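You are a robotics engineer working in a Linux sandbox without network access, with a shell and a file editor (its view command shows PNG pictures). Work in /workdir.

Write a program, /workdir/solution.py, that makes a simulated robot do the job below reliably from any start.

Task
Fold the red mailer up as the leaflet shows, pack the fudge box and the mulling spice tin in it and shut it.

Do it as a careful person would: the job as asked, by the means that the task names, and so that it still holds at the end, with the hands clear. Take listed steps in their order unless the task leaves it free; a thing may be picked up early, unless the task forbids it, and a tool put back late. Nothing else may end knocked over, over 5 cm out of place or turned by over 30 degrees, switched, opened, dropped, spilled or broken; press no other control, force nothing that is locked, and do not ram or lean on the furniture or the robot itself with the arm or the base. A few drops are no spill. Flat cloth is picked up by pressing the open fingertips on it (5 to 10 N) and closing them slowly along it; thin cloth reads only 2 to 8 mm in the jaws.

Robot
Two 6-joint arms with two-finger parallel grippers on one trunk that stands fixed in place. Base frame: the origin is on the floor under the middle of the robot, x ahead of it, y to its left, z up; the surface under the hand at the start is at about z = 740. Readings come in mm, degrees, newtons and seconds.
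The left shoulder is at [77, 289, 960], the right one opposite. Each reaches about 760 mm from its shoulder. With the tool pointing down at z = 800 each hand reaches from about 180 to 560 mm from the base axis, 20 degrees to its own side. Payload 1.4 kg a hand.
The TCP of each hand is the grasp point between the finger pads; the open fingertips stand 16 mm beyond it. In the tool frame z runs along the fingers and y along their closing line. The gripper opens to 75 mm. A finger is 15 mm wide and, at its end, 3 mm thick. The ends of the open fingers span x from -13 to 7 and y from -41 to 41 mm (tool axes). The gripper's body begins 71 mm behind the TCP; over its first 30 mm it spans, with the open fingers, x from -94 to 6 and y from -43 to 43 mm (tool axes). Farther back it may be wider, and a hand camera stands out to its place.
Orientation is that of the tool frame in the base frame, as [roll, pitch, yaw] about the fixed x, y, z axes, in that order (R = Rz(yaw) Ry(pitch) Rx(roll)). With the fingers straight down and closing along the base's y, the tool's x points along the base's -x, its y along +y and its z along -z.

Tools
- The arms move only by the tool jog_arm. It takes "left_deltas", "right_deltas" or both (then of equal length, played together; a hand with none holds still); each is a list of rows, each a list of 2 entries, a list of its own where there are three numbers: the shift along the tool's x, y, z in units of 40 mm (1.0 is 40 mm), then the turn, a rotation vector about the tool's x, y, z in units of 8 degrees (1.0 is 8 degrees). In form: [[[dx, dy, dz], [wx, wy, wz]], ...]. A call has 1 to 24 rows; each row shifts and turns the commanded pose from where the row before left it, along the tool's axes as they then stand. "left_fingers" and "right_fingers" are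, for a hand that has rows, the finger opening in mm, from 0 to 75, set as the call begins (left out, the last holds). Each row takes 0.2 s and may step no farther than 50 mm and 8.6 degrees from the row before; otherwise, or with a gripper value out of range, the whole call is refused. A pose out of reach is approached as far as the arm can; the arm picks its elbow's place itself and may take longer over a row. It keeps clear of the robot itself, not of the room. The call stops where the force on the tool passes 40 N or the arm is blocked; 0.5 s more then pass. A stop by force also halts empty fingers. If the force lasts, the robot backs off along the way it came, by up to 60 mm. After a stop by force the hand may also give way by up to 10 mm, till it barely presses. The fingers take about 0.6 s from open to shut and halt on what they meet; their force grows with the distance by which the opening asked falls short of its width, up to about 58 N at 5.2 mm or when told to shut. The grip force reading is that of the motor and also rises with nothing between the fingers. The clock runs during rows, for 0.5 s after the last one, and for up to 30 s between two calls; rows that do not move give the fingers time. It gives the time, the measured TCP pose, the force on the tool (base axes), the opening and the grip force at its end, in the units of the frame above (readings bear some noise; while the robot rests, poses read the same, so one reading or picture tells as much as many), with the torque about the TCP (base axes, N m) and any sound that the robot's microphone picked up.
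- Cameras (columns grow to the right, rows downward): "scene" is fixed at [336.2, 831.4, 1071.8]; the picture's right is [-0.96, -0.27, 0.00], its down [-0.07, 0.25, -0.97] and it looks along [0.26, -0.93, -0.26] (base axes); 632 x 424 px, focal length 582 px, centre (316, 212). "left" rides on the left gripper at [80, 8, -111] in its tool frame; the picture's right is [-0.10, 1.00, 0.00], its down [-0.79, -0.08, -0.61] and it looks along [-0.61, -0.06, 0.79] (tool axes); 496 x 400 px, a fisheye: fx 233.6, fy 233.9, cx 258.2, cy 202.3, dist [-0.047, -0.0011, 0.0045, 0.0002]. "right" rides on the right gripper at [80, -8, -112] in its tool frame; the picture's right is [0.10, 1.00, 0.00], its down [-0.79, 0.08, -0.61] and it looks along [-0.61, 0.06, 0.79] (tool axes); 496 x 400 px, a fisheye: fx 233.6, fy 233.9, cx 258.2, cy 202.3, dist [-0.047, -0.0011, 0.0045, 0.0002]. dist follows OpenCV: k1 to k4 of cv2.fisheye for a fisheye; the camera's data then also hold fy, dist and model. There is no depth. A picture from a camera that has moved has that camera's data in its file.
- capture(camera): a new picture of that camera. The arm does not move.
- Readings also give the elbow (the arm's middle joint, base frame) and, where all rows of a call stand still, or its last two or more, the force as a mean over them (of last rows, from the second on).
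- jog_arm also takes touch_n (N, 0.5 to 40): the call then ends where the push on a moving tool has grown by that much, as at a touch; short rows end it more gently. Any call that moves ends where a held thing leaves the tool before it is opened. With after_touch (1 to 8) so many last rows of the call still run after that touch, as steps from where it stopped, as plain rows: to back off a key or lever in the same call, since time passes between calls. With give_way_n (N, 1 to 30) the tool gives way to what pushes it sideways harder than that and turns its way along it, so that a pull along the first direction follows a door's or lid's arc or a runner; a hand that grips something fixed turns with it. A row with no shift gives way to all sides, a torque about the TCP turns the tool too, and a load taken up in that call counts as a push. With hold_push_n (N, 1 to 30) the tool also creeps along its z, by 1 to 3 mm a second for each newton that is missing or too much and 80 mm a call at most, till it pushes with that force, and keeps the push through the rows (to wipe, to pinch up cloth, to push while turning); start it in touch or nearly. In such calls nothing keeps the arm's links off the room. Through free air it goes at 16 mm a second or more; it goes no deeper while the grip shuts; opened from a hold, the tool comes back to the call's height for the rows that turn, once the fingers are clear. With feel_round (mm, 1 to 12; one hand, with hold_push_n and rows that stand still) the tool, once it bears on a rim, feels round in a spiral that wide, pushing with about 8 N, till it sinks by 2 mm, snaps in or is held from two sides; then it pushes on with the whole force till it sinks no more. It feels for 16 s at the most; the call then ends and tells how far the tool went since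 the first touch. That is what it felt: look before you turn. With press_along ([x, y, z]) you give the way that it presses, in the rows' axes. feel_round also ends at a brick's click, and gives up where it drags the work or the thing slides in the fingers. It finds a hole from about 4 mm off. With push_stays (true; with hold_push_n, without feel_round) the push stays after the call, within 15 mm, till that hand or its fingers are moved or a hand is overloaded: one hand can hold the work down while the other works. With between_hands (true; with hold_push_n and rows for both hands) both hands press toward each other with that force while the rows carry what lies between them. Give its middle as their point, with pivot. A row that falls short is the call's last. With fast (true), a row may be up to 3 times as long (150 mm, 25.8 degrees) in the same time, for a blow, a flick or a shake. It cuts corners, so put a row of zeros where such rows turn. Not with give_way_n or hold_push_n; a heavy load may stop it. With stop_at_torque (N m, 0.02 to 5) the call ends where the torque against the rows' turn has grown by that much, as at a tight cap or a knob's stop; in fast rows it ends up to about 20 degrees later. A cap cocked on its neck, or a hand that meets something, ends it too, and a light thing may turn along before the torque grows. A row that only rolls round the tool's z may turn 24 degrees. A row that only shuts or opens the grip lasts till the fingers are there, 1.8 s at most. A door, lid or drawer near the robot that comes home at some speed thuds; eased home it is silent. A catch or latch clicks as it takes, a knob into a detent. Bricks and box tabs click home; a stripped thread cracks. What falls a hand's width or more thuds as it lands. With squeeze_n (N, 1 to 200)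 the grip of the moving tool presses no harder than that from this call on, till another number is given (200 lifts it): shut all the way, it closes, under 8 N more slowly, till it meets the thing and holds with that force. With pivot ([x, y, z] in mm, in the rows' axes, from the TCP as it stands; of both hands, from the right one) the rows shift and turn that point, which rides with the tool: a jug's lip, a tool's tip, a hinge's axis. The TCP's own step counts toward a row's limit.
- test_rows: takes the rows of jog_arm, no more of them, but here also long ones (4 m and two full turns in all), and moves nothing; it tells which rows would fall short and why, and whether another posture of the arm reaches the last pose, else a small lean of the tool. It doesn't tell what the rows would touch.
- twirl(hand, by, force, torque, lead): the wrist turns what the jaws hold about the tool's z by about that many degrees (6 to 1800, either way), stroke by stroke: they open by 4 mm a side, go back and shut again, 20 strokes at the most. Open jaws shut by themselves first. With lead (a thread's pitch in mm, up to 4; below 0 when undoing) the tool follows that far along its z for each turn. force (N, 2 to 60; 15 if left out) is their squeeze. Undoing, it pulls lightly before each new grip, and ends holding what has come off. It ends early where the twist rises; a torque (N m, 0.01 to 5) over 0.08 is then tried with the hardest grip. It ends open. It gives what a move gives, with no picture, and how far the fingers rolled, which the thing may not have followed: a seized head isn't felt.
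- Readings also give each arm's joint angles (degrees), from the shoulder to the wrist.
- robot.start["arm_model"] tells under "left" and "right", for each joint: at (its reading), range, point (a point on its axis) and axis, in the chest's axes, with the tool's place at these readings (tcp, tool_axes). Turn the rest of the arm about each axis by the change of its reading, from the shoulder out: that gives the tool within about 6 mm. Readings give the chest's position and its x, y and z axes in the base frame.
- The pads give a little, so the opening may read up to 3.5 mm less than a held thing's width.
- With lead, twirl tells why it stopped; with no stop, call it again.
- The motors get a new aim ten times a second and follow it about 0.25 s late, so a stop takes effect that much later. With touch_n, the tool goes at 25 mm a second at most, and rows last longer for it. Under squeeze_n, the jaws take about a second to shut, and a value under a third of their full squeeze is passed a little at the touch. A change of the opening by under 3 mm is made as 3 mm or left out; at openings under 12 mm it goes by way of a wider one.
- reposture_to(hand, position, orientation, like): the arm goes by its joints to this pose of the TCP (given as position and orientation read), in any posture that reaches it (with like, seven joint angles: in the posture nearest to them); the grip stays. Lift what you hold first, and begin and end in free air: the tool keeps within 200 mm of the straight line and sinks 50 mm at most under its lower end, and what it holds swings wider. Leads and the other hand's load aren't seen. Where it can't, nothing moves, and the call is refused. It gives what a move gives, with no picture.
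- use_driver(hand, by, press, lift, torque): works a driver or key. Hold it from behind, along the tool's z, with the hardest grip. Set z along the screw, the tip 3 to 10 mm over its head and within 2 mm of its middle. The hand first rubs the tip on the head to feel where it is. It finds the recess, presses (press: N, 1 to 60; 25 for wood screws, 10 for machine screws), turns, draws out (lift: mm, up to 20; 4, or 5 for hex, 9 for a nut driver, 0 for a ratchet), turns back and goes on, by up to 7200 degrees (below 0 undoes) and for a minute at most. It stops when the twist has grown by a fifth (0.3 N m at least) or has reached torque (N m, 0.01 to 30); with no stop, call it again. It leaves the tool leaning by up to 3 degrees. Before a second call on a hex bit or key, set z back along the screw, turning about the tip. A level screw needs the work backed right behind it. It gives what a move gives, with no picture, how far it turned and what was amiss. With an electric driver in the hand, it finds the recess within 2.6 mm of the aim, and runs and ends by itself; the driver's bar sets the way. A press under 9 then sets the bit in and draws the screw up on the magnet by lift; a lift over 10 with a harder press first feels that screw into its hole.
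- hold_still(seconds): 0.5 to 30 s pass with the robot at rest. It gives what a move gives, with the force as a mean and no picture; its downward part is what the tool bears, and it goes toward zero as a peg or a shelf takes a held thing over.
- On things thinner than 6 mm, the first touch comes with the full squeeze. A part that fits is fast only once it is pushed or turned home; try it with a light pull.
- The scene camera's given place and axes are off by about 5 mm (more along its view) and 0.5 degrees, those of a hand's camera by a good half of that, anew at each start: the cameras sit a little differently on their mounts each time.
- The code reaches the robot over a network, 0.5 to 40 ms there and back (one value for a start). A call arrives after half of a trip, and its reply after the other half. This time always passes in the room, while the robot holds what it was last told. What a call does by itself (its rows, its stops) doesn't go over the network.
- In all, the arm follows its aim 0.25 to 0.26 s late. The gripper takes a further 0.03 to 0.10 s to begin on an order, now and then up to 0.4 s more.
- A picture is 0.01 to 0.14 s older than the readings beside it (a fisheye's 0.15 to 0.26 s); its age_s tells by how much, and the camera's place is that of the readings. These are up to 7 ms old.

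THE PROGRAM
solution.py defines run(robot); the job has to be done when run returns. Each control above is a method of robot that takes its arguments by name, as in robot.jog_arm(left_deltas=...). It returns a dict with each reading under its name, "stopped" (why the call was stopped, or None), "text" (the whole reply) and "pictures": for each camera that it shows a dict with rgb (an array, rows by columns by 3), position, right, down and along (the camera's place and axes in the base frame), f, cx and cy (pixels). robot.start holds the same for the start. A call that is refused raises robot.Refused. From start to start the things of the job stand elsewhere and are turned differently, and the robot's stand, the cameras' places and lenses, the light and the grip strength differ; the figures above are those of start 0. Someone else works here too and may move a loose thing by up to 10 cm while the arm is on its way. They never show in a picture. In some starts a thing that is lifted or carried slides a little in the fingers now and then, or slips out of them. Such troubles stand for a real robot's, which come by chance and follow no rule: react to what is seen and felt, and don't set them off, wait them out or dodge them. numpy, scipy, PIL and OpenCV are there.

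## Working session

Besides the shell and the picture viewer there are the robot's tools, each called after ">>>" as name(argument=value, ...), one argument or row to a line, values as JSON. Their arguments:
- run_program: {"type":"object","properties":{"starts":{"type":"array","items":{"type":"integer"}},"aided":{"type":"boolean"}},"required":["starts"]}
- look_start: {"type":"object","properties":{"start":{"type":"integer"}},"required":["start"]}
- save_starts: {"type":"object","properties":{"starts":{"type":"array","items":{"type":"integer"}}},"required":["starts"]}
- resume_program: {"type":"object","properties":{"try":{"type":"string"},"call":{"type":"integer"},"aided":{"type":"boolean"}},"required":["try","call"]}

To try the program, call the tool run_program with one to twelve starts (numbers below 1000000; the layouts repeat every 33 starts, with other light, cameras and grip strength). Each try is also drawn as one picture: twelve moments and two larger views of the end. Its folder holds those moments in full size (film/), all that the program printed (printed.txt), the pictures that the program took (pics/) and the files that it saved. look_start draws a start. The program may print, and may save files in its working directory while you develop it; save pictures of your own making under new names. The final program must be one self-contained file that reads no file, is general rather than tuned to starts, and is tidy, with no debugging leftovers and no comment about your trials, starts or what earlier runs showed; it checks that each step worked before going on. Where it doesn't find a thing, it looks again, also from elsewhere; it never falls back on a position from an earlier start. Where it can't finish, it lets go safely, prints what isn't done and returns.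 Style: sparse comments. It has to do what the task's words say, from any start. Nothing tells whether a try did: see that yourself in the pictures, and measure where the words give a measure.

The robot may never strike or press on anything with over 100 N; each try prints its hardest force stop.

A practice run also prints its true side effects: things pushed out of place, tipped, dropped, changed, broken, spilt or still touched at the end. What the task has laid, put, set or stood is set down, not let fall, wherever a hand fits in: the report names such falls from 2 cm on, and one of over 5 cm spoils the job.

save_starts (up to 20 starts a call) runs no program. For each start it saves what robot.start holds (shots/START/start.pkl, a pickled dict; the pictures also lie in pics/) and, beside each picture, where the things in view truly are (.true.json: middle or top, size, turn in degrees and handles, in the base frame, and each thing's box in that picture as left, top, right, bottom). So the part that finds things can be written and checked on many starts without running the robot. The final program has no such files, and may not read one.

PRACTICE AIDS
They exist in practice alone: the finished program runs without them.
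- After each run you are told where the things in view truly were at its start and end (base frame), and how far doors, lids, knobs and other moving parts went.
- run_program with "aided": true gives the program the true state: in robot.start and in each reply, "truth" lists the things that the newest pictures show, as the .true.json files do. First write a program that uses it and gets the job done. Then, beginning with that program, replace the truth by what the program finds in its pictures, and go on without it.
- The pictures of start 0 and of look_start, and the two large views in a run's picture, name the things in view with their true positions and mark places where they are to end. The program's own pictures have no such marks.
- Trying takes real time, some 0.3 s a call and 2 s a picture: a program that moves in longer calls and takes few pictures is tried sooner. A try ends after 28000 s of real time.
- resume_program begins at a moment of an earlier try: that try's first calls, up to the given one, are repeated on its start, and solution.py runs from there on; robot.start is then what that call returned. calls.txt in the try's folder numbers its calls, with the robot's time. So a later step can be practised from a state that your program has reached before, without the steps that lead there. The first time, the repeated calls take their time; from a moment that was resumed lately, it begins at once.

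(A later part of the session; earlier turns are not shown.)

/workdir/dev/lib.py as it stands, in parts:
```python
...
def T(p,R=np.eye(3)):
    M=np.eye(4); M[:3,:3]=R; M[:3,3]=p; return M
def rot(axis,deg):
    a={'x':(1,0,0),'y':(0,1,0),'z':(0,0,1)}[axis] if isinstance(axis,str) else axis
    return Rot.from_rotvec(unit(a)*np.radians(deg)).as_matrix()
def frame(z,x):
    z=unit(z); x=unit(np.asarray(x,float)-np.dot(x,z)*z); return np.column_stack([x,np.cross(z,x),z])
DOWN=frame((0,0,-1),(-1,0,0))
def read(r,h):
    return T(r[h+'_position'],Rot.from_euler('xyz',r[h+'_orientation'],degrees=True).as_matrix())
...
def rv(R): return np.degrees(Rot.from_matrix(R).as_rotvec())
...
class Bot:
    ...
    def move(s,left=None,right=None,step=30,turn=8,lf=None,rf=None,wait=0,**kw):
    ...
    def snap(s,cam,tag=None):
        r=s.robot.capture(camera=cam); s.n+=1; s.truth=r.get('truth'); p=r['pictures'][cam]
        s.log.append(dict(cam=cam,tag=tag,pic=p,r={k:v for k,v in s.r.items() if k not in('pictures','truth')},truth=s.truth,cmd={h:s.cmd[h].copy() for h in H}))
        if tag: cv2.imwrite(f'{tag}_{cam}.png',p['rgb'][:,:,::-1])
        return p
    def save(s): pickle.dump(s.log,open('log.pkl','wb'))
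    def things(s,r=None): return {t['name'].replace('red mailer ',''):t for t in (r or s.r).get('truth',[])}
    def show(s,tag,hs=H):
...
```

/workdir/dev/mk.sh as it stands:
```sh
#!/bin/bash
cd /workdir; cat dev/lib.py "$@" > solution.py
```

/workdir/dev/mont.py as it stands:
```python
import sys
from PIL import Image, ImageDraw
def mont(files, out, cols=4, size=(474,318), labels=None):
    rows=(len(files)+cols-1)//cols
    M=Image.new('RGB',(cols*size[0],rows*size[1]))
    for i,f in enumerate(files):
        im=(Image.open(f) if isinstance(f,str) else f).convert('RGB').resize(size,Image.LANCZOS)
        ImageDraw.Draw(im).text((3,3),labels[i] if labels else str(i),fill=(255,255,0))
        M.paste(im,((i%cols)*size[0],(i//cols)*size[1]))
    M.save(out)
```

>>> run_program(
  starts=[13],
  aided=true,
)

```text
start 13: the program ran to its end; ended at 36 s after 31 calls; force stops 0; side effects: none; picture: runs/004_start13/film.png
truly, at the start (base frame, mm): red mailer middle [406.0, 78.0, 741.0], turned -74.0 degrees; fudge box middle [277.0, 409.0, 749.0], turned -10.0 degrees; red mailer inside top [410.0, 79.0, 743.0], turned -74.0 degrees; mulling spice tin middle [468.0, -221.0, 749.0], turned 7.0 degrees; red mailer left inner wall middle [351.0, 264.0, 741.0], turned to 0.0 degrees (shut 90.0, open 0.0); red mailer right front ear middle [356.0, -57.0, 741.0], turned to -0.0 degrees (shut 90.0, open 0.0); red mailer left wall top middle [361.0, 232.0, 741.0], turned to 0.0 degrees (shut 90.0, open 0.0); red mailer left outer wall middle [371.0, 198.0, 741.0], turned to -0.0 degrees (shut 90.0, open 0.0); red mailer right outer wall middle [442.0, -42.0, 741.0], turned to -0.0 degrees (shut 90.0, open 0.0); red mailer front wall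 middle [322.0, 53.0, 741.0], turned to 0.0 degrees (shut 90.0, open 0.0); red mailer right wall top middle [452.0, -75.0, 741.0], turned to 0.0 degrees (shut 90.0, open 0.0); red mailer left back ear middle [457.0, 213.0, 741.0], turned to 0.0 degrees (shut 90.0, open 0.0); red mailer left front ear middle [291.0, 164.0, 741.0], turned to -0.0 degrees (shut 90.0, open 0.0); red mailer right inner wall middle [461.0, -108.0, 741.0], turned to 0.0 degrees (shut 90.0, open 0.0); red mailer left lid wing middle [544.0, 229.0, 741.0], turned to 0.0 degrees (shut 90.0, open 0.0); red mailer right back ear middle [522.0, -7.0, 741.0], turned to 0.0 degrees (shut 90.0, open 0.0)
truly, at the end (base frame, mm): red mailer middle [406.0, 78.0, 741.0], turned -74.0 degrees; fudge box middle [277.0, 409.0, 749.0], turned -10.0 degrees; red mailer inside top [410.0, 79.0, 743.0], turned -74.0 degrees; mulling spice tin middle [468.0, -221.0, 749.0], turned 7.0 degrees; red mailer left inner wall middle [351.0, 264.0, 741.0], turned to 0.0 degrees (shut 90.0, open 0.0); red mailer left wall top middle [361.0, 232.0, 741.0], turned to 0.0 degrees (shut 90.0, open 0.0); red mailer left front ear middle [291.0, 164.0, 741.0], turned to -0.0 degrees (shut 90.0, open 0.0); red mailer left outer wall middle [371.0, 198.0, 741.0], turned to -0.0 degrees (shut 90.0, open 0.0); red mailer left back ear middle [457.0, 213.0, 741.0], turned to 0.0 degrees (shut 90.0, open 0.0); red mailer right front ear middle [356.0, -57.0, 741.0], turned to -0.0 degrees (shut 90.0, open 0.0); red mailer right inner wall middle [461.0, -108.0, 741.0], turned to 0.0 degrees (shut 90.0, open 0.0); red mailer right wall top middle [452.0, -75.0, 741.0], turned to 0.0 degrees (shut 90.0, open 0.0); red mailer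 front wall middle [322.0, 53.0, 741.0], turned to 0.0 degrees (shut 90.0, open 0.0); red mailer right outer wall middle [442.0, -42.0, 741.0], turned to -0.0 degrees (shut 90.0, open 0.0); red mailer left lid wing middle [544.0, 229.0, 741.0], turned to 0.0 degrees (shut 90.0, open 0.0); red mailer back wall middle [491.0, 103.0, 741.0], turned to -0.0 degrees (shut 90.0, open 0.0)
truly, parts that move: red mailer left inner wall turns from 90 (shut) to 0 (open) degrees: 0 at the start, 0 to 0 on the way, 0 at the end; red mailer right front ear turns from 90 (shut) to 0 (open) degrees: -0 at the start, -0 to -0 on the way, -0 at the end; red mailer left wall top turns from 90 (shut) to 0 (open) degrees: 0 at the start, 0 to 0 on the way, 0 at the end; red mailer left outer wall turns from 90 (shut) to 0 (open) degrees: -0 at the start, -0 to -0 on the way, -0 at the end; red mailer right outer wall turns from 90 (shut) to 0 (open) degrees: -0 at the start, -0 to -0 on the way, -0 at the end; red mailer front wall turns from 90 (shut) to 0 (open) degrees: 0 at the start, 0 to 0 on the way, 0 at the end; red mailer right wall top turns from 90 (shut) to 0 (open) degrees: 0 at the start, 0 to 0 on the way, 0 at the end; red mailer left back ear turns from 90 (shut) to 0 (open) degrees: 0 at the start, 0 to 0 on the way, 0 at the end
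201.2 884.5] err[-133.8   23.1   40. ] F[ 1.7 -0.4  0.2] w74.9 r: tip[ 301.6 -300.2  933.4] err[ 1.7  0.  -0.6] F[1.4 0.8 1.1] w74.9 |  | [406.0, 78.0, 741.0] -74.0 t0
[8] l3         l: tip[270.4   4.2 887. ] err[-132.1   26.3   42.6] F[-0.1  0.2  0.7] w74.9 r: tip[ 301.5 -300.2  933.4] err[ 1.6  0.  -0.6] F[ 0.5 -0.8  0.4] w74.9 |  | [406.0, 78.0, 741.0] -74.0 t0
[10] l4         l: tip[207.8  99.5 898.8] err[-134.4   21.5   54.3] F[-0.1 -0.2  0.1] w74.9 r: tip[ 301.3 -300.1  933.7] err[ 1.4  0.1 -0.3] F[ 0.3  0.4 -0.2] w74.9 |  | [406.0, 78.0, 741.0] -74.0 t0
[12] l5         l: tip[343.1  98.3 870.7] err[-139.4   20.5   26.3] F[-1.5  0.7 -0.5] w74.9 r: tip[ 301.3 -300.2  933.7] err[ 1.4  0.  -0.3] F[ 0.4 -0.7 -0.3] w74.9 |  | [406.0, 78.0, 741.0] -74.0 t0
[14] l6         l: tip[467.8 137.2 864.5] err[-137.4   19.4    0.5] F[-2.1  0.4  0.3] w74.9 r: tip[ 301.3 -300.2  933.7] err[ 1.4  0.  -0.3] F[0.8 0.  0. ] w74.9 |  | [406.0, 78.0, 741.0] -74.0 t0
   ! ['left hand out of reach, approached as far as the arm can: row 4 (row 4: joint 4 at its end (1 is at the shoulder); short by 29.0 mm and 1.0 degrees)']
[16] l7         l: tip[460.3 119.1 933.7] err[ -46.8   41.5 -100.3] F[ 3.7 -1.5 -0.2] w74.9 r: tip[ 301.2 -300.2  933.7] err[ 1.3  0.  -0.3] F[ 0.5 -0.1  0.1] w74.9 |  | [406.0, 78.0, 741.0] -74.0 t0
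[20] g          l: tip[226.3 373.3 853.2] err[-98.5  43.4 -31.7] F[ 0.5 -0.1 -0.5] w74.9 r: tip[ 301.2 -300.3  933.7] err[ 1.3 -0.1 -0.3] F[ 1.  -0.2 -0.4] w74.9 |  | [406.0, 78.0, 741.0] -74.0 t0
[22] g          l: tip[226.  373.9 853. ] err[-98.8  44.1 -31.9] F[-0.1 -0.6  0.1] w0.0 r: tip[ 301.1 -300.3  933.7] err[ 1.2 -0.1 -0.3] F[-0.5  0.4  0.4] w74.9 |  | [406.0, 78.0, 741.0] -74.0 t0
[24] g          l: tip[226.3 375.4 853.3] err[-98.6  45.6 -31.5] F[1.3 0.  0.3] w74.9 r: tip[ 301.1 -300.2  933.7] err[ 1.2 -0.1 -0.3] F[0.4 1.3 0.6] w74.9 |  | [406.0, 78.0, 741.0] -74.0 t0
[26] g          l: tip[226.5 375.3 853.2] err[-98.4  45.5 -31.6] F[ 0.8 -0.2  0. ] w0.0 r: tip[ 301.  -300.3  933.7] err[ 1.1 -0.2 -0.3] F[ 1.   0.3 -0.1] w74.9 |  | [406.0, 78.0, 741.0] -74.0 t0
[28] g          l: tip[221.5 375.5 854.6] err[-103.3   45.6  -30.3] F[-0.1 -0.4  0.5] w0.0 r: tip[ 301.  -300.3  933.7] err[ 1.1 -0.2 -0.3] F[ 0.1 -0.3  0.5] w74.9 |  | [406.0, 78.0, 741.0] -74.0 t0
[30] g          l: tip[224.6 376.6 852.8] err[-100.2   46.6  -32.1] F[ 0.5 -0.1 -0.9] w0.0 r: tip[ 301.  -300.3  933.7] err[ 1.1 -0.2 -0.3] F[ 0.1  0.1 -0.1] w74.9 |  | [406.0, 78.0, 741.0] -74.0 t0
```

```bash
cd /workdir; cut -c1-250 runs/004_start13/printed.txt | head -8
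```

```text
   ! ['left hand out of reach, approached as far as the arm can: row 11 (row 11: joint 4 at its end (1 is at the shoulder); short by 26.0 mm and 0.0 degrees)']
[2] l0         l: tip[467.1  94.9 914.6] err[ 0.  17.5  0.6] F[-2.8  1.5 -1. ] w74.9 r: tip[ 301.7 -300.1  933.5] err[ 1.8  0.1 -0.5] F[1.4 0.8 0.1] w74.9 |  | [406.0, 78.0, 741.0] -74.0 t0
   ! ['left hand out of reach, approached as far as the arm can: row 1 (row 1: joint 4 at its end (1 is at the shoulder); short by 20.0 mm and 2.0 degrees)']
[4] l1         l: tip[478.8  93.4 916.3] err[-108.9   16.     2.2] F[-2.4  1.5 -1.5] w74.9 r: tip[ 301.7 -300.1  933.5] err[ 1.8  0.1 -0.5] F[-0.1 -0.3  0.4] w74.9 |  | [406.0, 78.0, 741.0] -74.0 t0
[6] l2         l: tip[268.4 201.2 884.5] err[-133.8   23.1   40. ] F[ 1.7 -0.4  0.2] w74.9 r: tip[ 301.6 -300.2  933.4] err[ 1.7  0.  -0.6] F[1.4 0.8 1.1] w74.9 |  | [406.0, 78.0, 741.0] -74.0 t0
[8] l3         l: tip[270.4   4.2 887. ] err[-132.1   26.3   42.6] F[-0.1  0.2  0.7] w74.9 r: tip[ 301.5 -300.2  933.4] err[ 1.6  0.  -0.6] F[ 0.5 -0.8  0.4] w74.9 |  | [406.0, 78.0, 741.0] -74.0 t0
[10] l4         l: tip[207.8  99.5 898.8] err[-134.4   21.5   54.3] F[-0.1 -0.2  0.1] w74.9 r: tip[ 301.3 -300.1  933.7] err[ 1.4  0.1 -0.3] F[ 0.3  0.4 -0.2] w74.9 |  | [406.0, 78.0, 741.0] -74.0 t0
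[12] l5         l: tip[343.1  98.3 870.7] err[-139.4   20.5   26.3] F[-1.5  0.7 -0.5] w74.9 r: tip[ 301.3 -300.2  933.7] err[ 1.4  0.  -0.3] F[ 0.4 -0.7 -0.3] w74.9 |  | [406.0, 78.0, 741.0] -74.0 t0
```

```bash
cd /workdir; python3 -c "
import sys; sys.path.insert(0,'dev')
from mont import mont
from PIL import Image
d='runs/004_start13/'
mont([d+f'b{i}_left.png' for i in range(8)]+[d+'closed_left.png'],'dev/a.png',cols=3,size=(620,500))
print(Image.open(d+'film.png').size, Image.open(d+'film/00_0s.png').size)
"
```

```text
(1280, 1000) (640, 400)
```

View /workdir/dev/a.png

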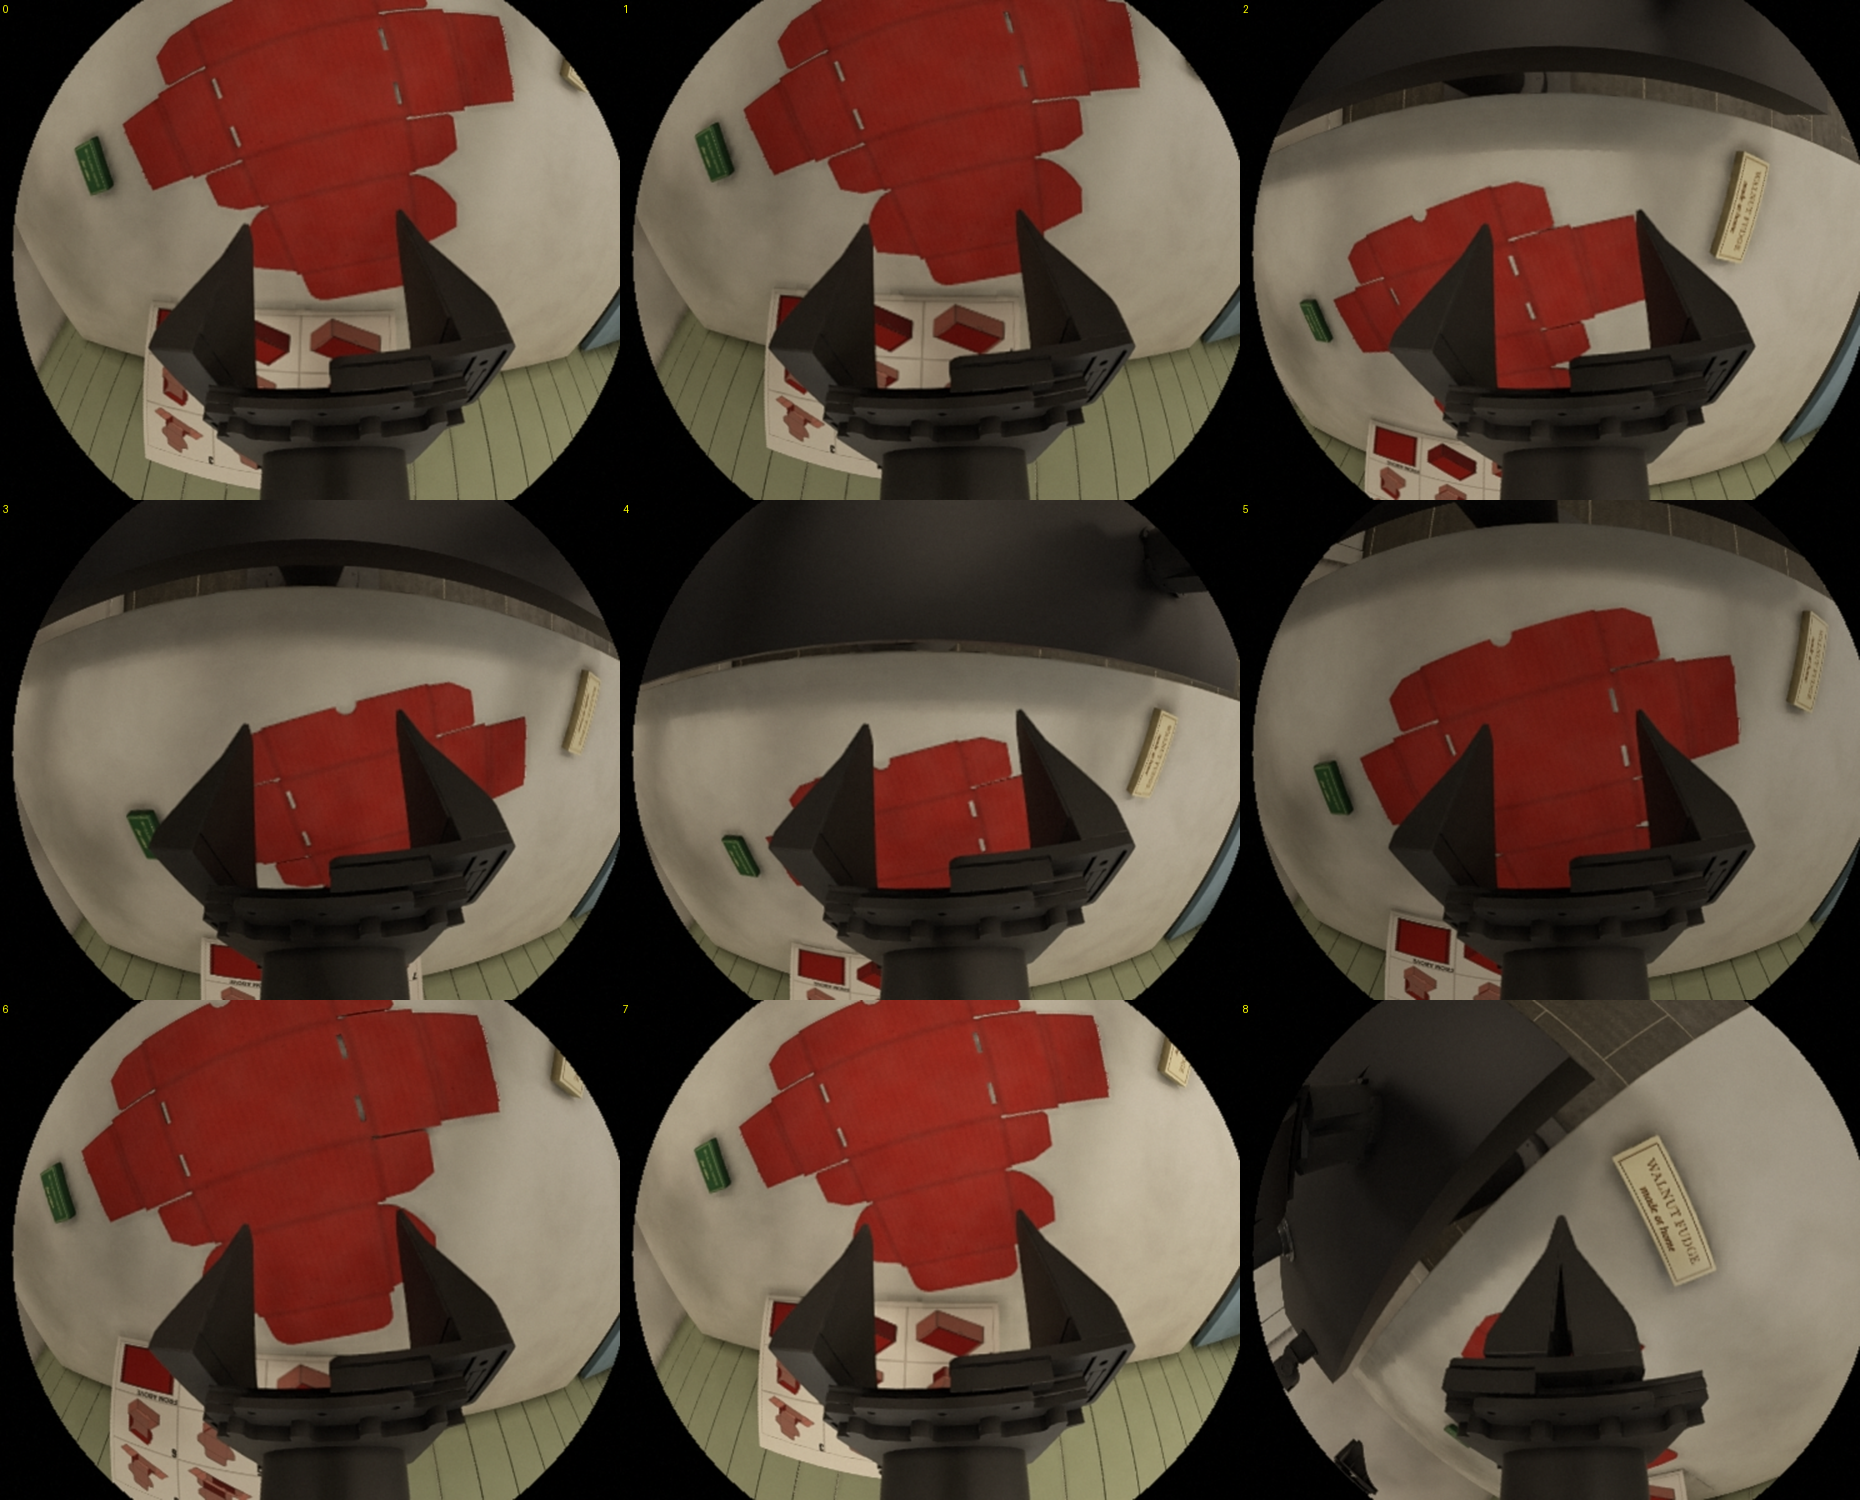

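View /workdir/runs/004_start13/film.png

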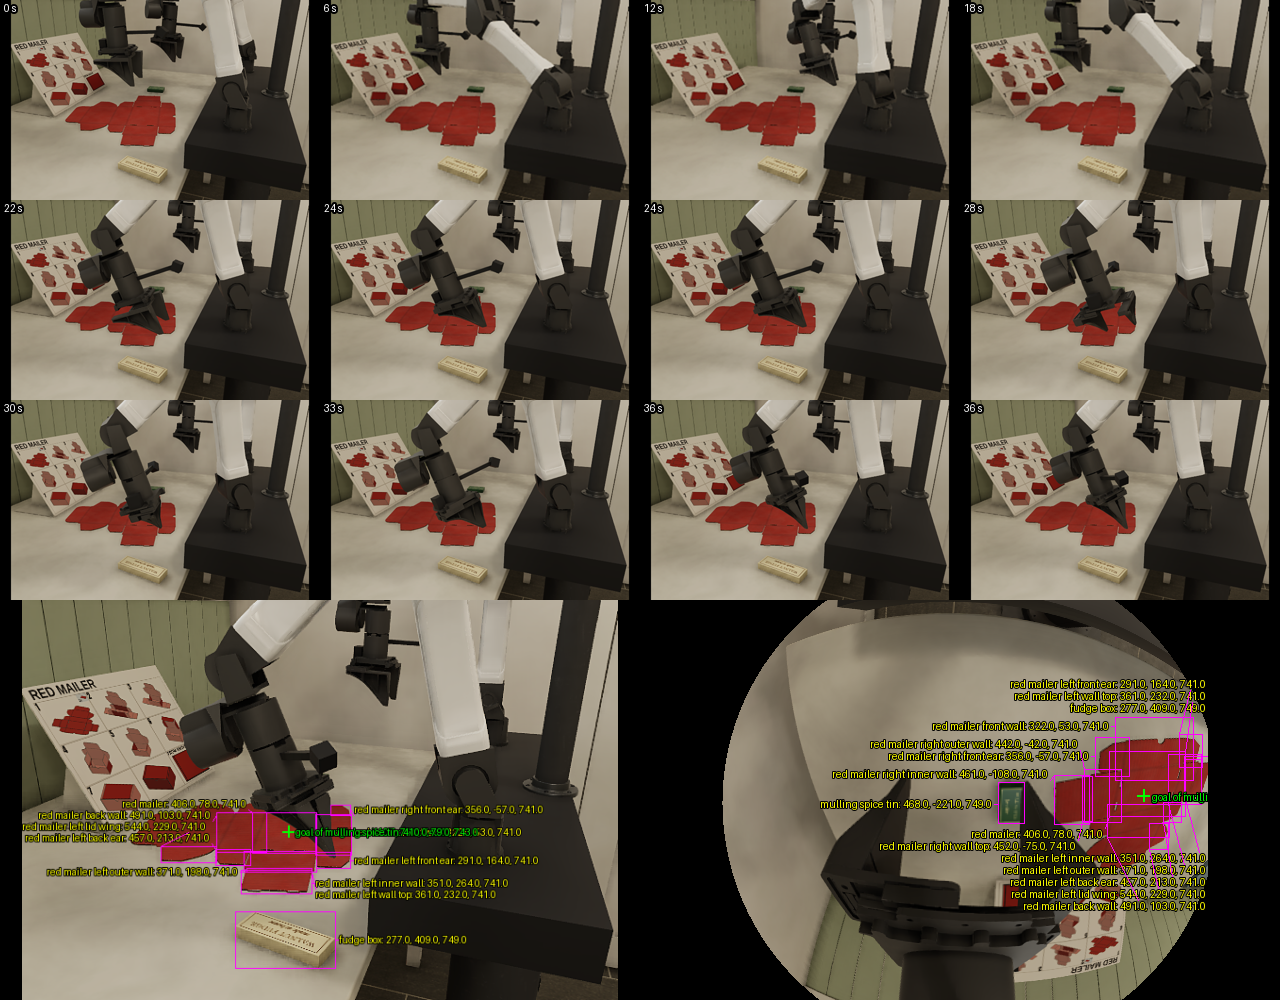

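```bash
cd /workdir; cat >> dev/lib.py <<'E'
SIDE={'left':1,'right':-1}
LOW=np.array([-148,-88,2,-88,2,-118.]); HIGH=np.array([173,118,175,88,178,118.])
def fk(h,q):
    s=SIDE[h]; a=np.radians([q[1],q[1]+q[2]-13.76])
    Rb=rot('z',-s*q[0]); Rp=Rb@rot('y',q[1]+q[2]+q[3])
    w=np.array([60,300*s,960.])+Rb@[20+264*np.sin(a[0])+252.2*np.sin(a[1]),0,264*np.cos(a[0])+252.2*np.cos(a[1])]+74*Rp[:,2]
    R=Rp@rot('x',s*(q[4]-90)*-1*SG)@rot('z',-s*q[5])
    return T(w+R@[44,0,166.6],R)
SG=1
def joints(r,h): q=r[h+'_joint angles']; return np.array(q[:2]+q[3:],float)
def ik(h,P):
    s=SIDE[h]; R=P[:3,:3]; w=P[:3,3]-R@[44,0,166.6]-[60,300*s,960.]
    yaw=np.degrees(np.arctan2(w[1],w[0])); Rb=rot('z',yaw); z=Rb.T@R[:,2]
    pitch=np.degrees(np.arctan2(z[0],z[2]))%360; side=np.degrees(np.arcsin(np.clip(-z[1],-1,1)))
    M=(Rb@rot('y',pitch)@rot('x',side)).T@R; roll=np.degrees(np.arctan2(M[1,0],M[0,0]))
    r=np.hypot(w[0],w[1])-20-74*np.sin(np.radians(pitch)); u=w[2]-74*np.cos(np.radians(pitch)); d=np.hypot(r,u)
    bend=np.arccos(np.clip((d*d-264**2-252.2**2)/(2*264*252.2),-1,1))
    q1=np.degrees(np.arctan2(r,u)-np.arctan2(252.2*np.sin(bend),264+252.2*np.cos(bend))); q2=np.degrees(bend)+13.76
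    q=np.array([-s*yaw,q1,q2,pitch-q1-q2,90-s*side*SG,-s*roll])
    return q, min((q-LOW).min(),(HIGH-q).min(),(516.2-d)/2)
FE=dict(f=233.6,fy=233.9,cx=258.2,cy=202.3,dist=[-0.047,-0.0011,0.0045,0.0002])
def campose(p):
    U,_,V=np.linalg.svd(np.column_stack([p['right'],p['down'],p['along']])); return T(p['position'],U@V)
def project(p,C,X):
    Y=(np.asarray(X,float)-C[:3,3])@C[:3,:3]
    if 'dist' not in p:
        return np.stack([p['cx']+p['f']*Y[...,0]/Y[...,2],p['cy']+p['f']*Y[...,1]/Y[...,2]],-1)
    r=np.hypot(Y[...,0],Y[...,1])+1e-9; t=np.arctan2(r,Y[...,2]); k=p['dist']; t2=t*t
    d=t*(1+t2*(k[0]+t2*(k[1]+t2*(k[2]+t2*k[3]))))/r
    return np.stack([p['cx']+p['f']*d*Y[...,0],p['cy']+p['fy']*d*Y[...,1]],-1)
def rays(p,C,uv):
    uv=np.asarray(uv,float); x=(uv[...,0]-p['cx'])/p['f']; y=(uv[...,1]-p['cy'])/p.get('fy',p['f'])
    if 'dist' in p:
        d=np.hypot(x,y)+1e-9; t=d.copy(); k=p['dist']
        for _ in range(8): t2=t*t; t=d/(1+t2*(k[0]+t2*(k[1]+t2*(k[2]+t2*k[3]))))
        v=np.stack([np.sin(t)*x/d,np.sin(t)*y/d,np.cos(t)],-1)
    else:
        v=np.stack([x,y,np.ones_like(x)],-1); v/=np.linalg.norm(v,axis=-1,keepdims=True)
    return v@C[:3,:3].T
def onplane(p,C,uv,z):
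    v=rays(p,C,uv); return C[:3,3]+v*((z-C[2,3])/v[...,2])[...,None]
def xf(M,X): return np.asarray(X,float)@M[:3,:3].T+M[:3,3]
E
cat > dev/t1.py <<'E'
exec(open('/workdir/dev/lib.py').read())
L=pickle.load(open('runs/004_start13/log.pkl','rb'))
for e in L[::2]:
    for h in H:
        q=joints(e['r'],h); P=read(e['r'],h); F=fk(h,q)
        print(h,q,F[:3,3]-P[:3,3],rv(F[:3,:3].T@P[:3,:3]),ik(h,P)[0]-q)
e=L[6]; print(np.round(np.linalg.inv(read(e['r'],'left'))@campose(e['pic']),3))
B=T([406,78,740],rot('z',-74))
ims=[]
for i in (6,5):
    p=L[i]['pic']; C=campose(p)
    gx,gy=np.meshgrid(np.arange(-260,260,.6),np.arange(320,-160,-.6))
    uv=project(p,C,xf(B,np.stack([gx,gy,gx*0+3],-1))).astype(np.float32)
    ims.append(cv2.remap(p['rgb'],uv[...,0],uv[...,1],cv2.INTER_CUBIC))
cv2.imwrite('dev/a.png',np.hstack(ims)[:,:,::-1])
E
python3 dev/t1.py
```

```text
left [24.3 52.3 39.7 83.6 89.6 24.1] [ 0.1  0.2 -0.6] [ 0. -0. -0.] [ 0.  -0.1 -0.   0.  -0.   0.1]
right [  0.4   3.8 107.7  68.9  90.6   0.5] [-0.1  0.2 -0.3] [-0.  -0.1  0. ] [-0.  -0.1 -0.  -0.  -0.  -0. ]
left [ 18.7  15.9 108.9  68.3  86.   18.3] [ 0.2  0.2 -0.2] [-0.  0.  0.] [ 0. -0. -0.  0. -0.  0.]
right [  0.3   3.8 107.7  68.9  90.6   0.5] [ 0.  -0.1 -0.2] [-0.   0.  -0.1] [ 0.  -0.  -0.   0.1 -0.  -0.1]
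left [ 40.6  13.4 108.5  68.6  81.1  40.1] [-0.5  0.2 -0.2] [-0.  -0.  -0.1] [-0.   0.1 -0.1  0.1  0.   0. ]
right [  0.3   3.7 107.8  68.9  90.6   0.5] [-0.1 -0.2 -0.5] [-0.  0. -0.] [ 0.   0.  -0.1  0.1 -0.   0. ]
left [19.2 56.  45.4 81.1 88.5 19.5] [-0.3  0.3 -0.6] [ 0.  -0.2  0. ] [ 0.  -0.1 -0.  -0.1  0.   0. ]
right [  0.3   3.7 107.8  68.9  90.6   0.5] [-0.1 -0.1 -0.5] [-0.  0. -0.] [ 0.   0.  -0.1  0.1 -0.   0. ]
left [-15.7  14.8 121.   62.7  94.6 -14.7] [-0.1  0.2 -0.2] [0.1 0.1 0.1] [ 0.   0.  -0.1  0.1 -0.  -0. ]
right [  0.3   3.7 107.8  68.9  90.6   0.4] [-0.  -0.1 -0.5] [-0.   0.   0.1] [-0.  -0.  -0.1  0.1 -0.   0.1]
left [-28.4   8.1 125.3  63.2  98.1  62. ] [ 0.   0.1 -0.2] [0.  0.  0.1] [-0.  -0.  -0.   0.  -0.  -0.1]
right [  0.2   3.7 107.8  68.9  90.5   0.4] [ 0.1 -0.2 -0.5] [-0.  0. -0.] [ 0.  -0.  -0.1  0.1 -0.   0. ]
left [-23.3  12.7 122.1  62.8  97.2  23.5] [-0.3 -0.2 -0.2] [-0.  0. -0.] [-0.   0.1 -0.1  0.1  0.   0. ]
right [  0.2   3.7 107.9  68.9  90.5   0.4] [-0.3 -0.1 -0.9] [-0.  -0.1  0. ] [ 0.  -0.  -0.2  0.1 -0.   0. ]
left [-10.3  10.5 125.5  62.8  93.2 -54.2] [-0.5 -0.2 -0.2] [-0.1 -0.1 -0. ] [-0.  -0.  -0.1 -0.  -0.  -0. ]
right [  0.2   3.6 107.9  68.9  90.5   0.4] [-0.3 -0.1 -0.5] [-0.  0. -0.] [ 0.   0.1 -0.2  0.1 -0.   0. ]
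[[  -0.1   -0.8   -0.6   79.1]
 [   1.    -0.1   -0.1    8.1]
 [  -0.    -0.6    0.8 -112.1]
 [   0.     0.     0.     1. ]]
```

View /workdir/dev/a.png

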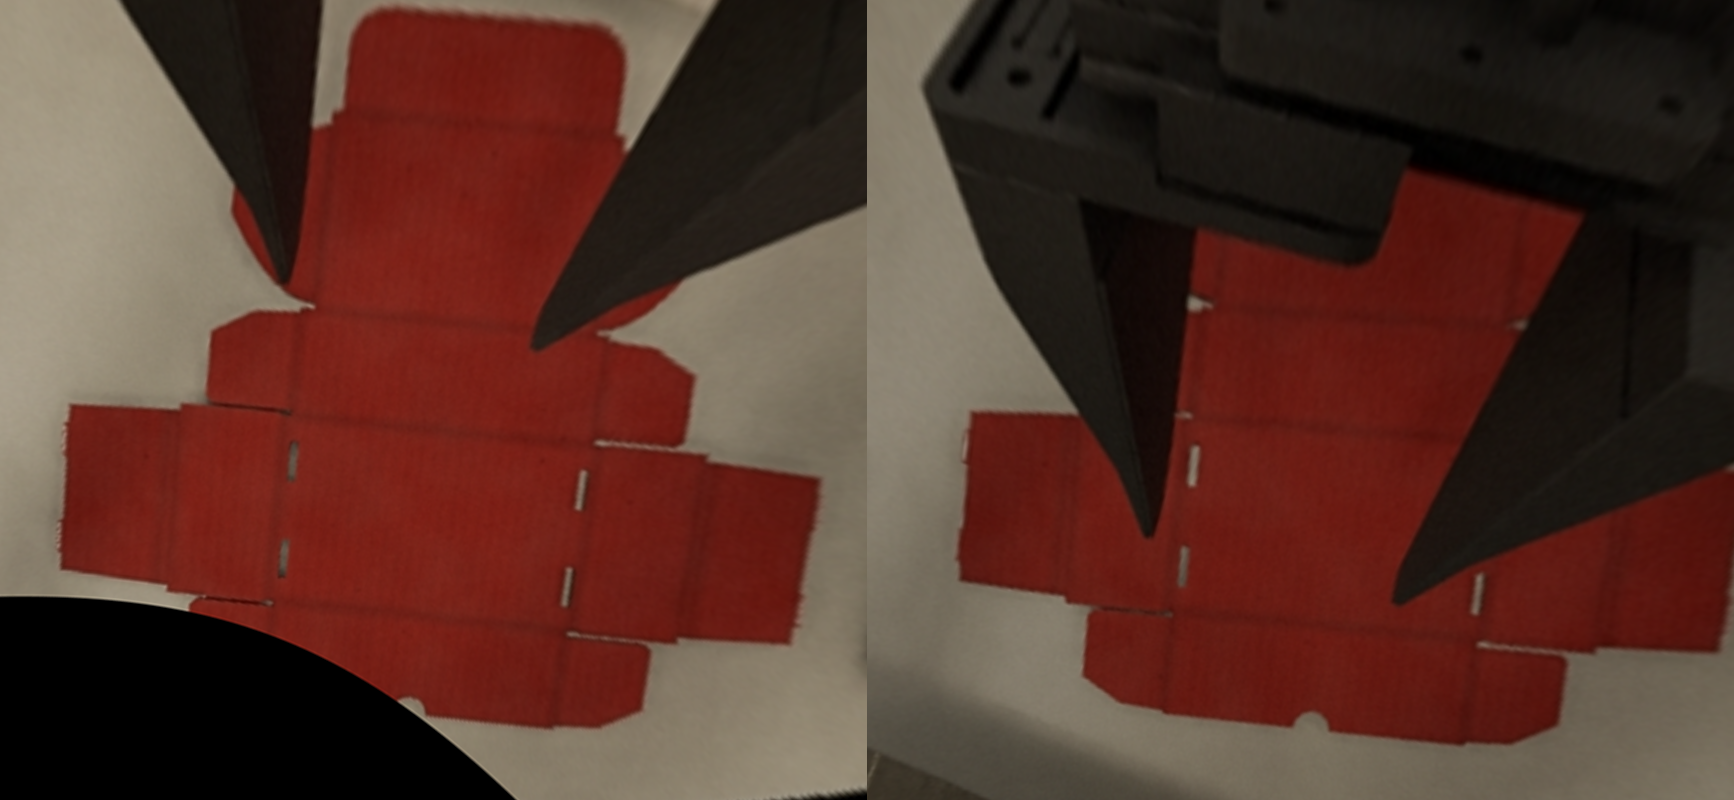

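```bash
cd /workdir; cat > dev/vis.py <<'E'
from scipy.optimize import least_squares
from scipy.ndimage import map_coordinates
HALF=[(10,-120),(90,-120),(90,-118),(117,-118),(139,-106),(139,-62),(136,-59),(94,-59),(94,-56),(163,-56),(163,-50),(224,-50),(224,50),(163,50),(163,56),(94,56),(94,59),(136,59),(139,62),(139,106),(117,118),(90,118),(83,121),(102,128),(118,146),(130,172),(130,188),(112,220),(83,222),(83,229),(80,229),(80,270),(76,281),(66,285)]
def outline(half,gap=5,skip=4):
    P=np.array(half+[(-x,y) for x,y in half[::-1]],float); pts=[]; nor=[]
    for a,b in zip(P[:-1],P[1:]):
        L=np.linalg.norm(b-a); d=(b-a)/L
        if L<2*skip+1 or (abs(abs(a[1])-57.5)<2 and abs(abs(b[1])-57.5)<2 and max(abs(a[0]),abs(b[0]))<140): continue
        for t in np.linspace(skip,L-skip,max(1,int((L-2*skip)/gap)+1)):
            q=a+d*t
            if abs(abs(q[1])-57.5)<2 and abs(q[0])<145: continue
            pts.append([*q,0]); nor.append([d[1],-d[0],0])
    return np.array(pts),np.array(nor)
def shades(p):
    if 'red' not in p:
        f=p['rgb'].astype(np.float32); p['red']=(f[...,0]-f[...,1])/(f[...,0]+f[...,1]+12); p['lum']=f[...,1]
    return p['red'],p['lum']
def at(img,uv): return map_coordinates(img,[uv[...,1],uv[...,0]],order=1,mode='constant',cval=0)
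def edges(p,C,pts,nor,reach):
    """C: camera in the card's frame. Finds the card's rim along the normals."""
    red,lum=shades(p); X=pts.copy()
    X[:,2]+=np.where(((C[:3,3]-pts)*nor).sum(1)>0,0,THICK)
    u=project(p,C,X); t=project(p,C,X+np.cross([0,0,1],nor))-u; t/=np.linalg.norm(t,axis=1,keepdims=True)
    n=np.stack([t[:,1],-t[:,0]],1); n*=np.sign(((project(p,C,X+nor)-u)*n).sum(1))[:,None]
    s=np.arange(-reach-3,reach+3.01,.5); S=u[:,None]+n[:,None]*s[None,:,None]
    Rd=at(red,S); G=at(lum,S); k=6
    ok=(Rd[:,:-2*k]>.3)&(Rd[:,2*k:]<.18)&(G[:,2*k:]>1.8*G[:,:-2*k]+10)
    mid=(G[:,:-2*k]+G[:,2*k:])/2; a=G[:,k:-k]; b=G[:,k+1:1-k]
    ok&=(a<=mid)&(b>mid)
    off=s[k:-k][None]+.5*(mid-a)/np.maximum(b-a,1e-3)
    j=np.where(ok,np.abs(off),1e9).argmin(1); i=np.arange(len(j)); good=ok[i,j]
    return X[good],(u+n*off[i,j][:,None])[good],n[good],good
THICK=2.5
def nudge(v): return T(v[:3],Rot.from_rotvec(np.radians(v[3:])).as_matrix())
def fitcam(p,C,pts,nor,reaches=(24,16,10,6,3,3)):
    for reach in reaches:
        X,u,n,g=edges(p,C,pts,nor,reach)
        f=lambda v:np.concatenate([((project(p,C@nudge(v),X)-u)*n).sum(1),v[:3]/20,v[3:]/5])
        o=least_squares(f,np.zeros(6),loss='soft_l1' if reach>6 else 'cauchy',f_scale=max(.5,reach/8)); C=C@nudge(o.x)
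    return C,o.fun[:-6],X
def rectify(p,C,res=.5,z=2.5,box=(-240,240,-140,300)):
    gx,gy=np.meshgrid(np.arange(box[0],box[1],res),np.arange(box[3],box[2],-res))
    uv=project(p,C,np.stack([gx,gy,gx*0+z],-1)).astype(np.float32)
    return cv2.remap(p['rgb'],uv[...,0],uv[...,1],cv2.INTER_CUBIC)
E
cat > dev/t1.py <<'E'
exec(open('/workdir/dev/lib.py').read()); exec(open('/workdir/dev/vis.py').read())
L=pickle.load(open('runs/004_start13/log.pkl','rb'))
B=T([406,78,740],rot('z',-74)); pts,nor=outline(HALF)
acc=0;W=0
for i in range(8):
    p=L[i]['pic']; C0=np.linalg.inv(B)@campose(p)
    C,res,X=fitcam(p,C0,pts,nor)
    P=read(L[i]['r'],'left'); Pt=B@C@np.linalg.inv(campose(p))@P
    print(i,len(res),res.std().round(2),'tip err',(Pt@[0,0,16,1]-P@[0,0,16,1])[:3],'rot(tool)',rv(P[:3,:3].T@Pt[:3,:3]),joints(L[i]['r'],'left'))
    im=rectify(p,C,.35).astype(np.float32); w=cv2.erode((im[...,0]>70).astype(np.uint8),np.ones((15,15)))[...,None]
    acc=acc+im*w; W=W+w
im=(acc/np.maximum(W,1)*1.3).clip(0,255).astype(np.uint8)
for x in range(-240,240,20): cv2.line(im,(int((x+240)/.35),0),(int((x+240)/.35),8 if x%100 else 20),(0,0,255),1)
P=np.array(HALF+[(-x,y) for x,y in HALF[::-1]],float)
cv2.polylines(im,[np.round(np.stack([(P[:,0]+240)/.35,(300-P[:,1])/.35],1)).astype(np.int32)],True,(0,0,255),1)
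cv2.imwrite('dev/a.png',im[:,:,::-1])
E
python3 dev/t1.py
```

```text
0 210 1.32 tip err [-3.   9.3 -7.2] rot(tool) [ 0.3  4.1 -5.3] [24.3 52.3 39.7 83.6 89.6 24.1]
1 180 1.31 tip err [-1.1 -2.7 -6. ] rot(tool) [-1.5  4.2 -6.2] [24.2 53.5 36.8 83.1 90.4 24. ]
2 149 1.09 tip err [1.8 0.9 1.6] rot(tool) [ 0.3  4.5 -6.2] [ 18.7  15.9 108.9  68.3  86.   18.3]
3 101 0.95 tip err [ 6.1  7.  -6.1] rot(tool) [-3.3  5.2 -7.5] [45.2 36.9 76.6 75.2 80.9 44.2]
4 47 0.83 tip err [-11.8   5.3 -15.3] rot(tool) [-2.8 -1.8 -6.9] [ 40.6  13.4 108.5  68.6  81.1  40.1]
5 135 1.02 tip err [-3.5  7.4 -2.2] rot(tool) [-0.3  3.1 -6.4] [28.6 38.6 77.8 74.5 83.3 28.2]
6 207 1.29 tip err [-1.7  3.4 -3.7] rot(tool) [ 0.5  4.  -5.2] [19.2 56.  45.4 81.1 88.5 19.5]
7 221 1.32 tip err [-1.8  8.5 -7.8] rot(tool) [ 0.8  3.6 -5.3] [22.1 47.3 44.2 84.2 90.  22. ]
```

View /workdir/dev/a.png

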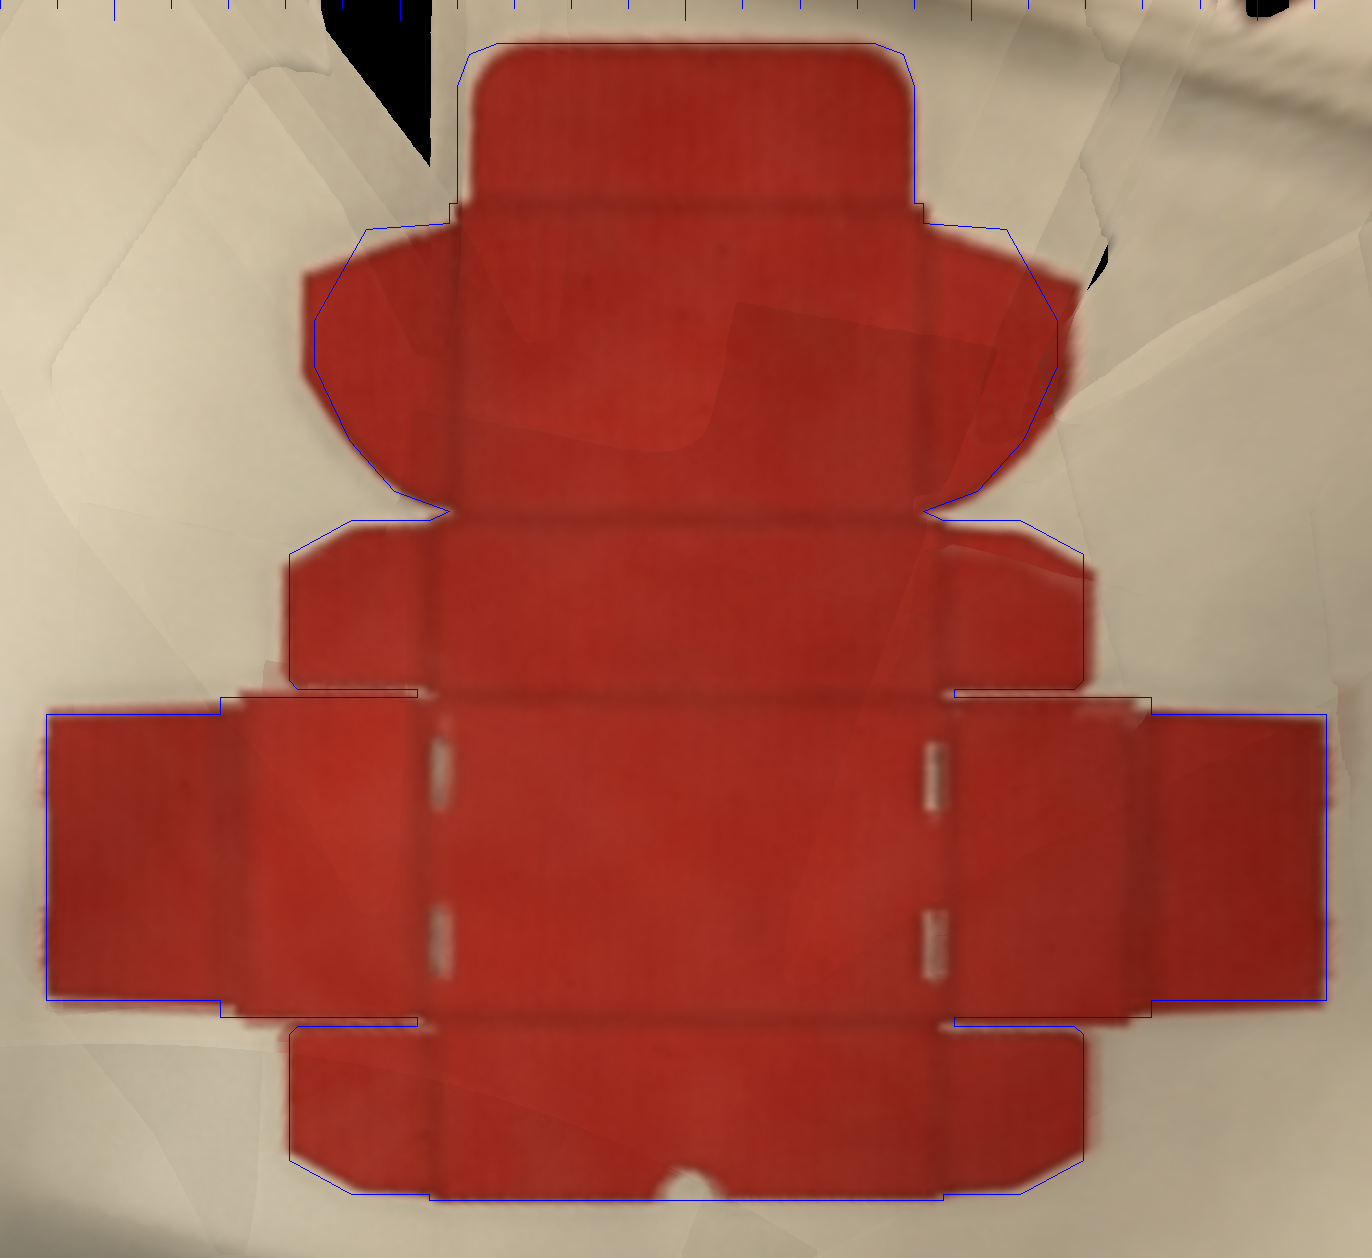

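```bash
cd /workdir; cat > dev/e1.py <<'E'
def run(robot):
    b=Bot(robot); th=b.things()
    C=campose(robot.start['pictures']['scene']); print(C)
    b.move(right=T([300,-300,950],DOWN))
    p=C[:3,3]+C[:3,2]*430+[0,0,-60]; print(p)
    yaw0=np.degrees(np.arctan2(C[1,2],C[0,2]))+90
    for i,(yaw,w) in enumerate([(0,75),(0,0),(-90,75),(-90,0),(-45,0),(90,0)]):
        P=T(p,rot('z',yaw+yaw0)@DOWN); print(ik('left',P))
        if i==5: b.move(left=T(p,rot('z',yaw0+20)@DOWN))
        b.move(left=P,lf=w,wait=4); b.snap('scene','g%d'%i); b.show('g')
    b.save()
E
dev/mk.sh dev/e1.py
```

```text
(no output)
```

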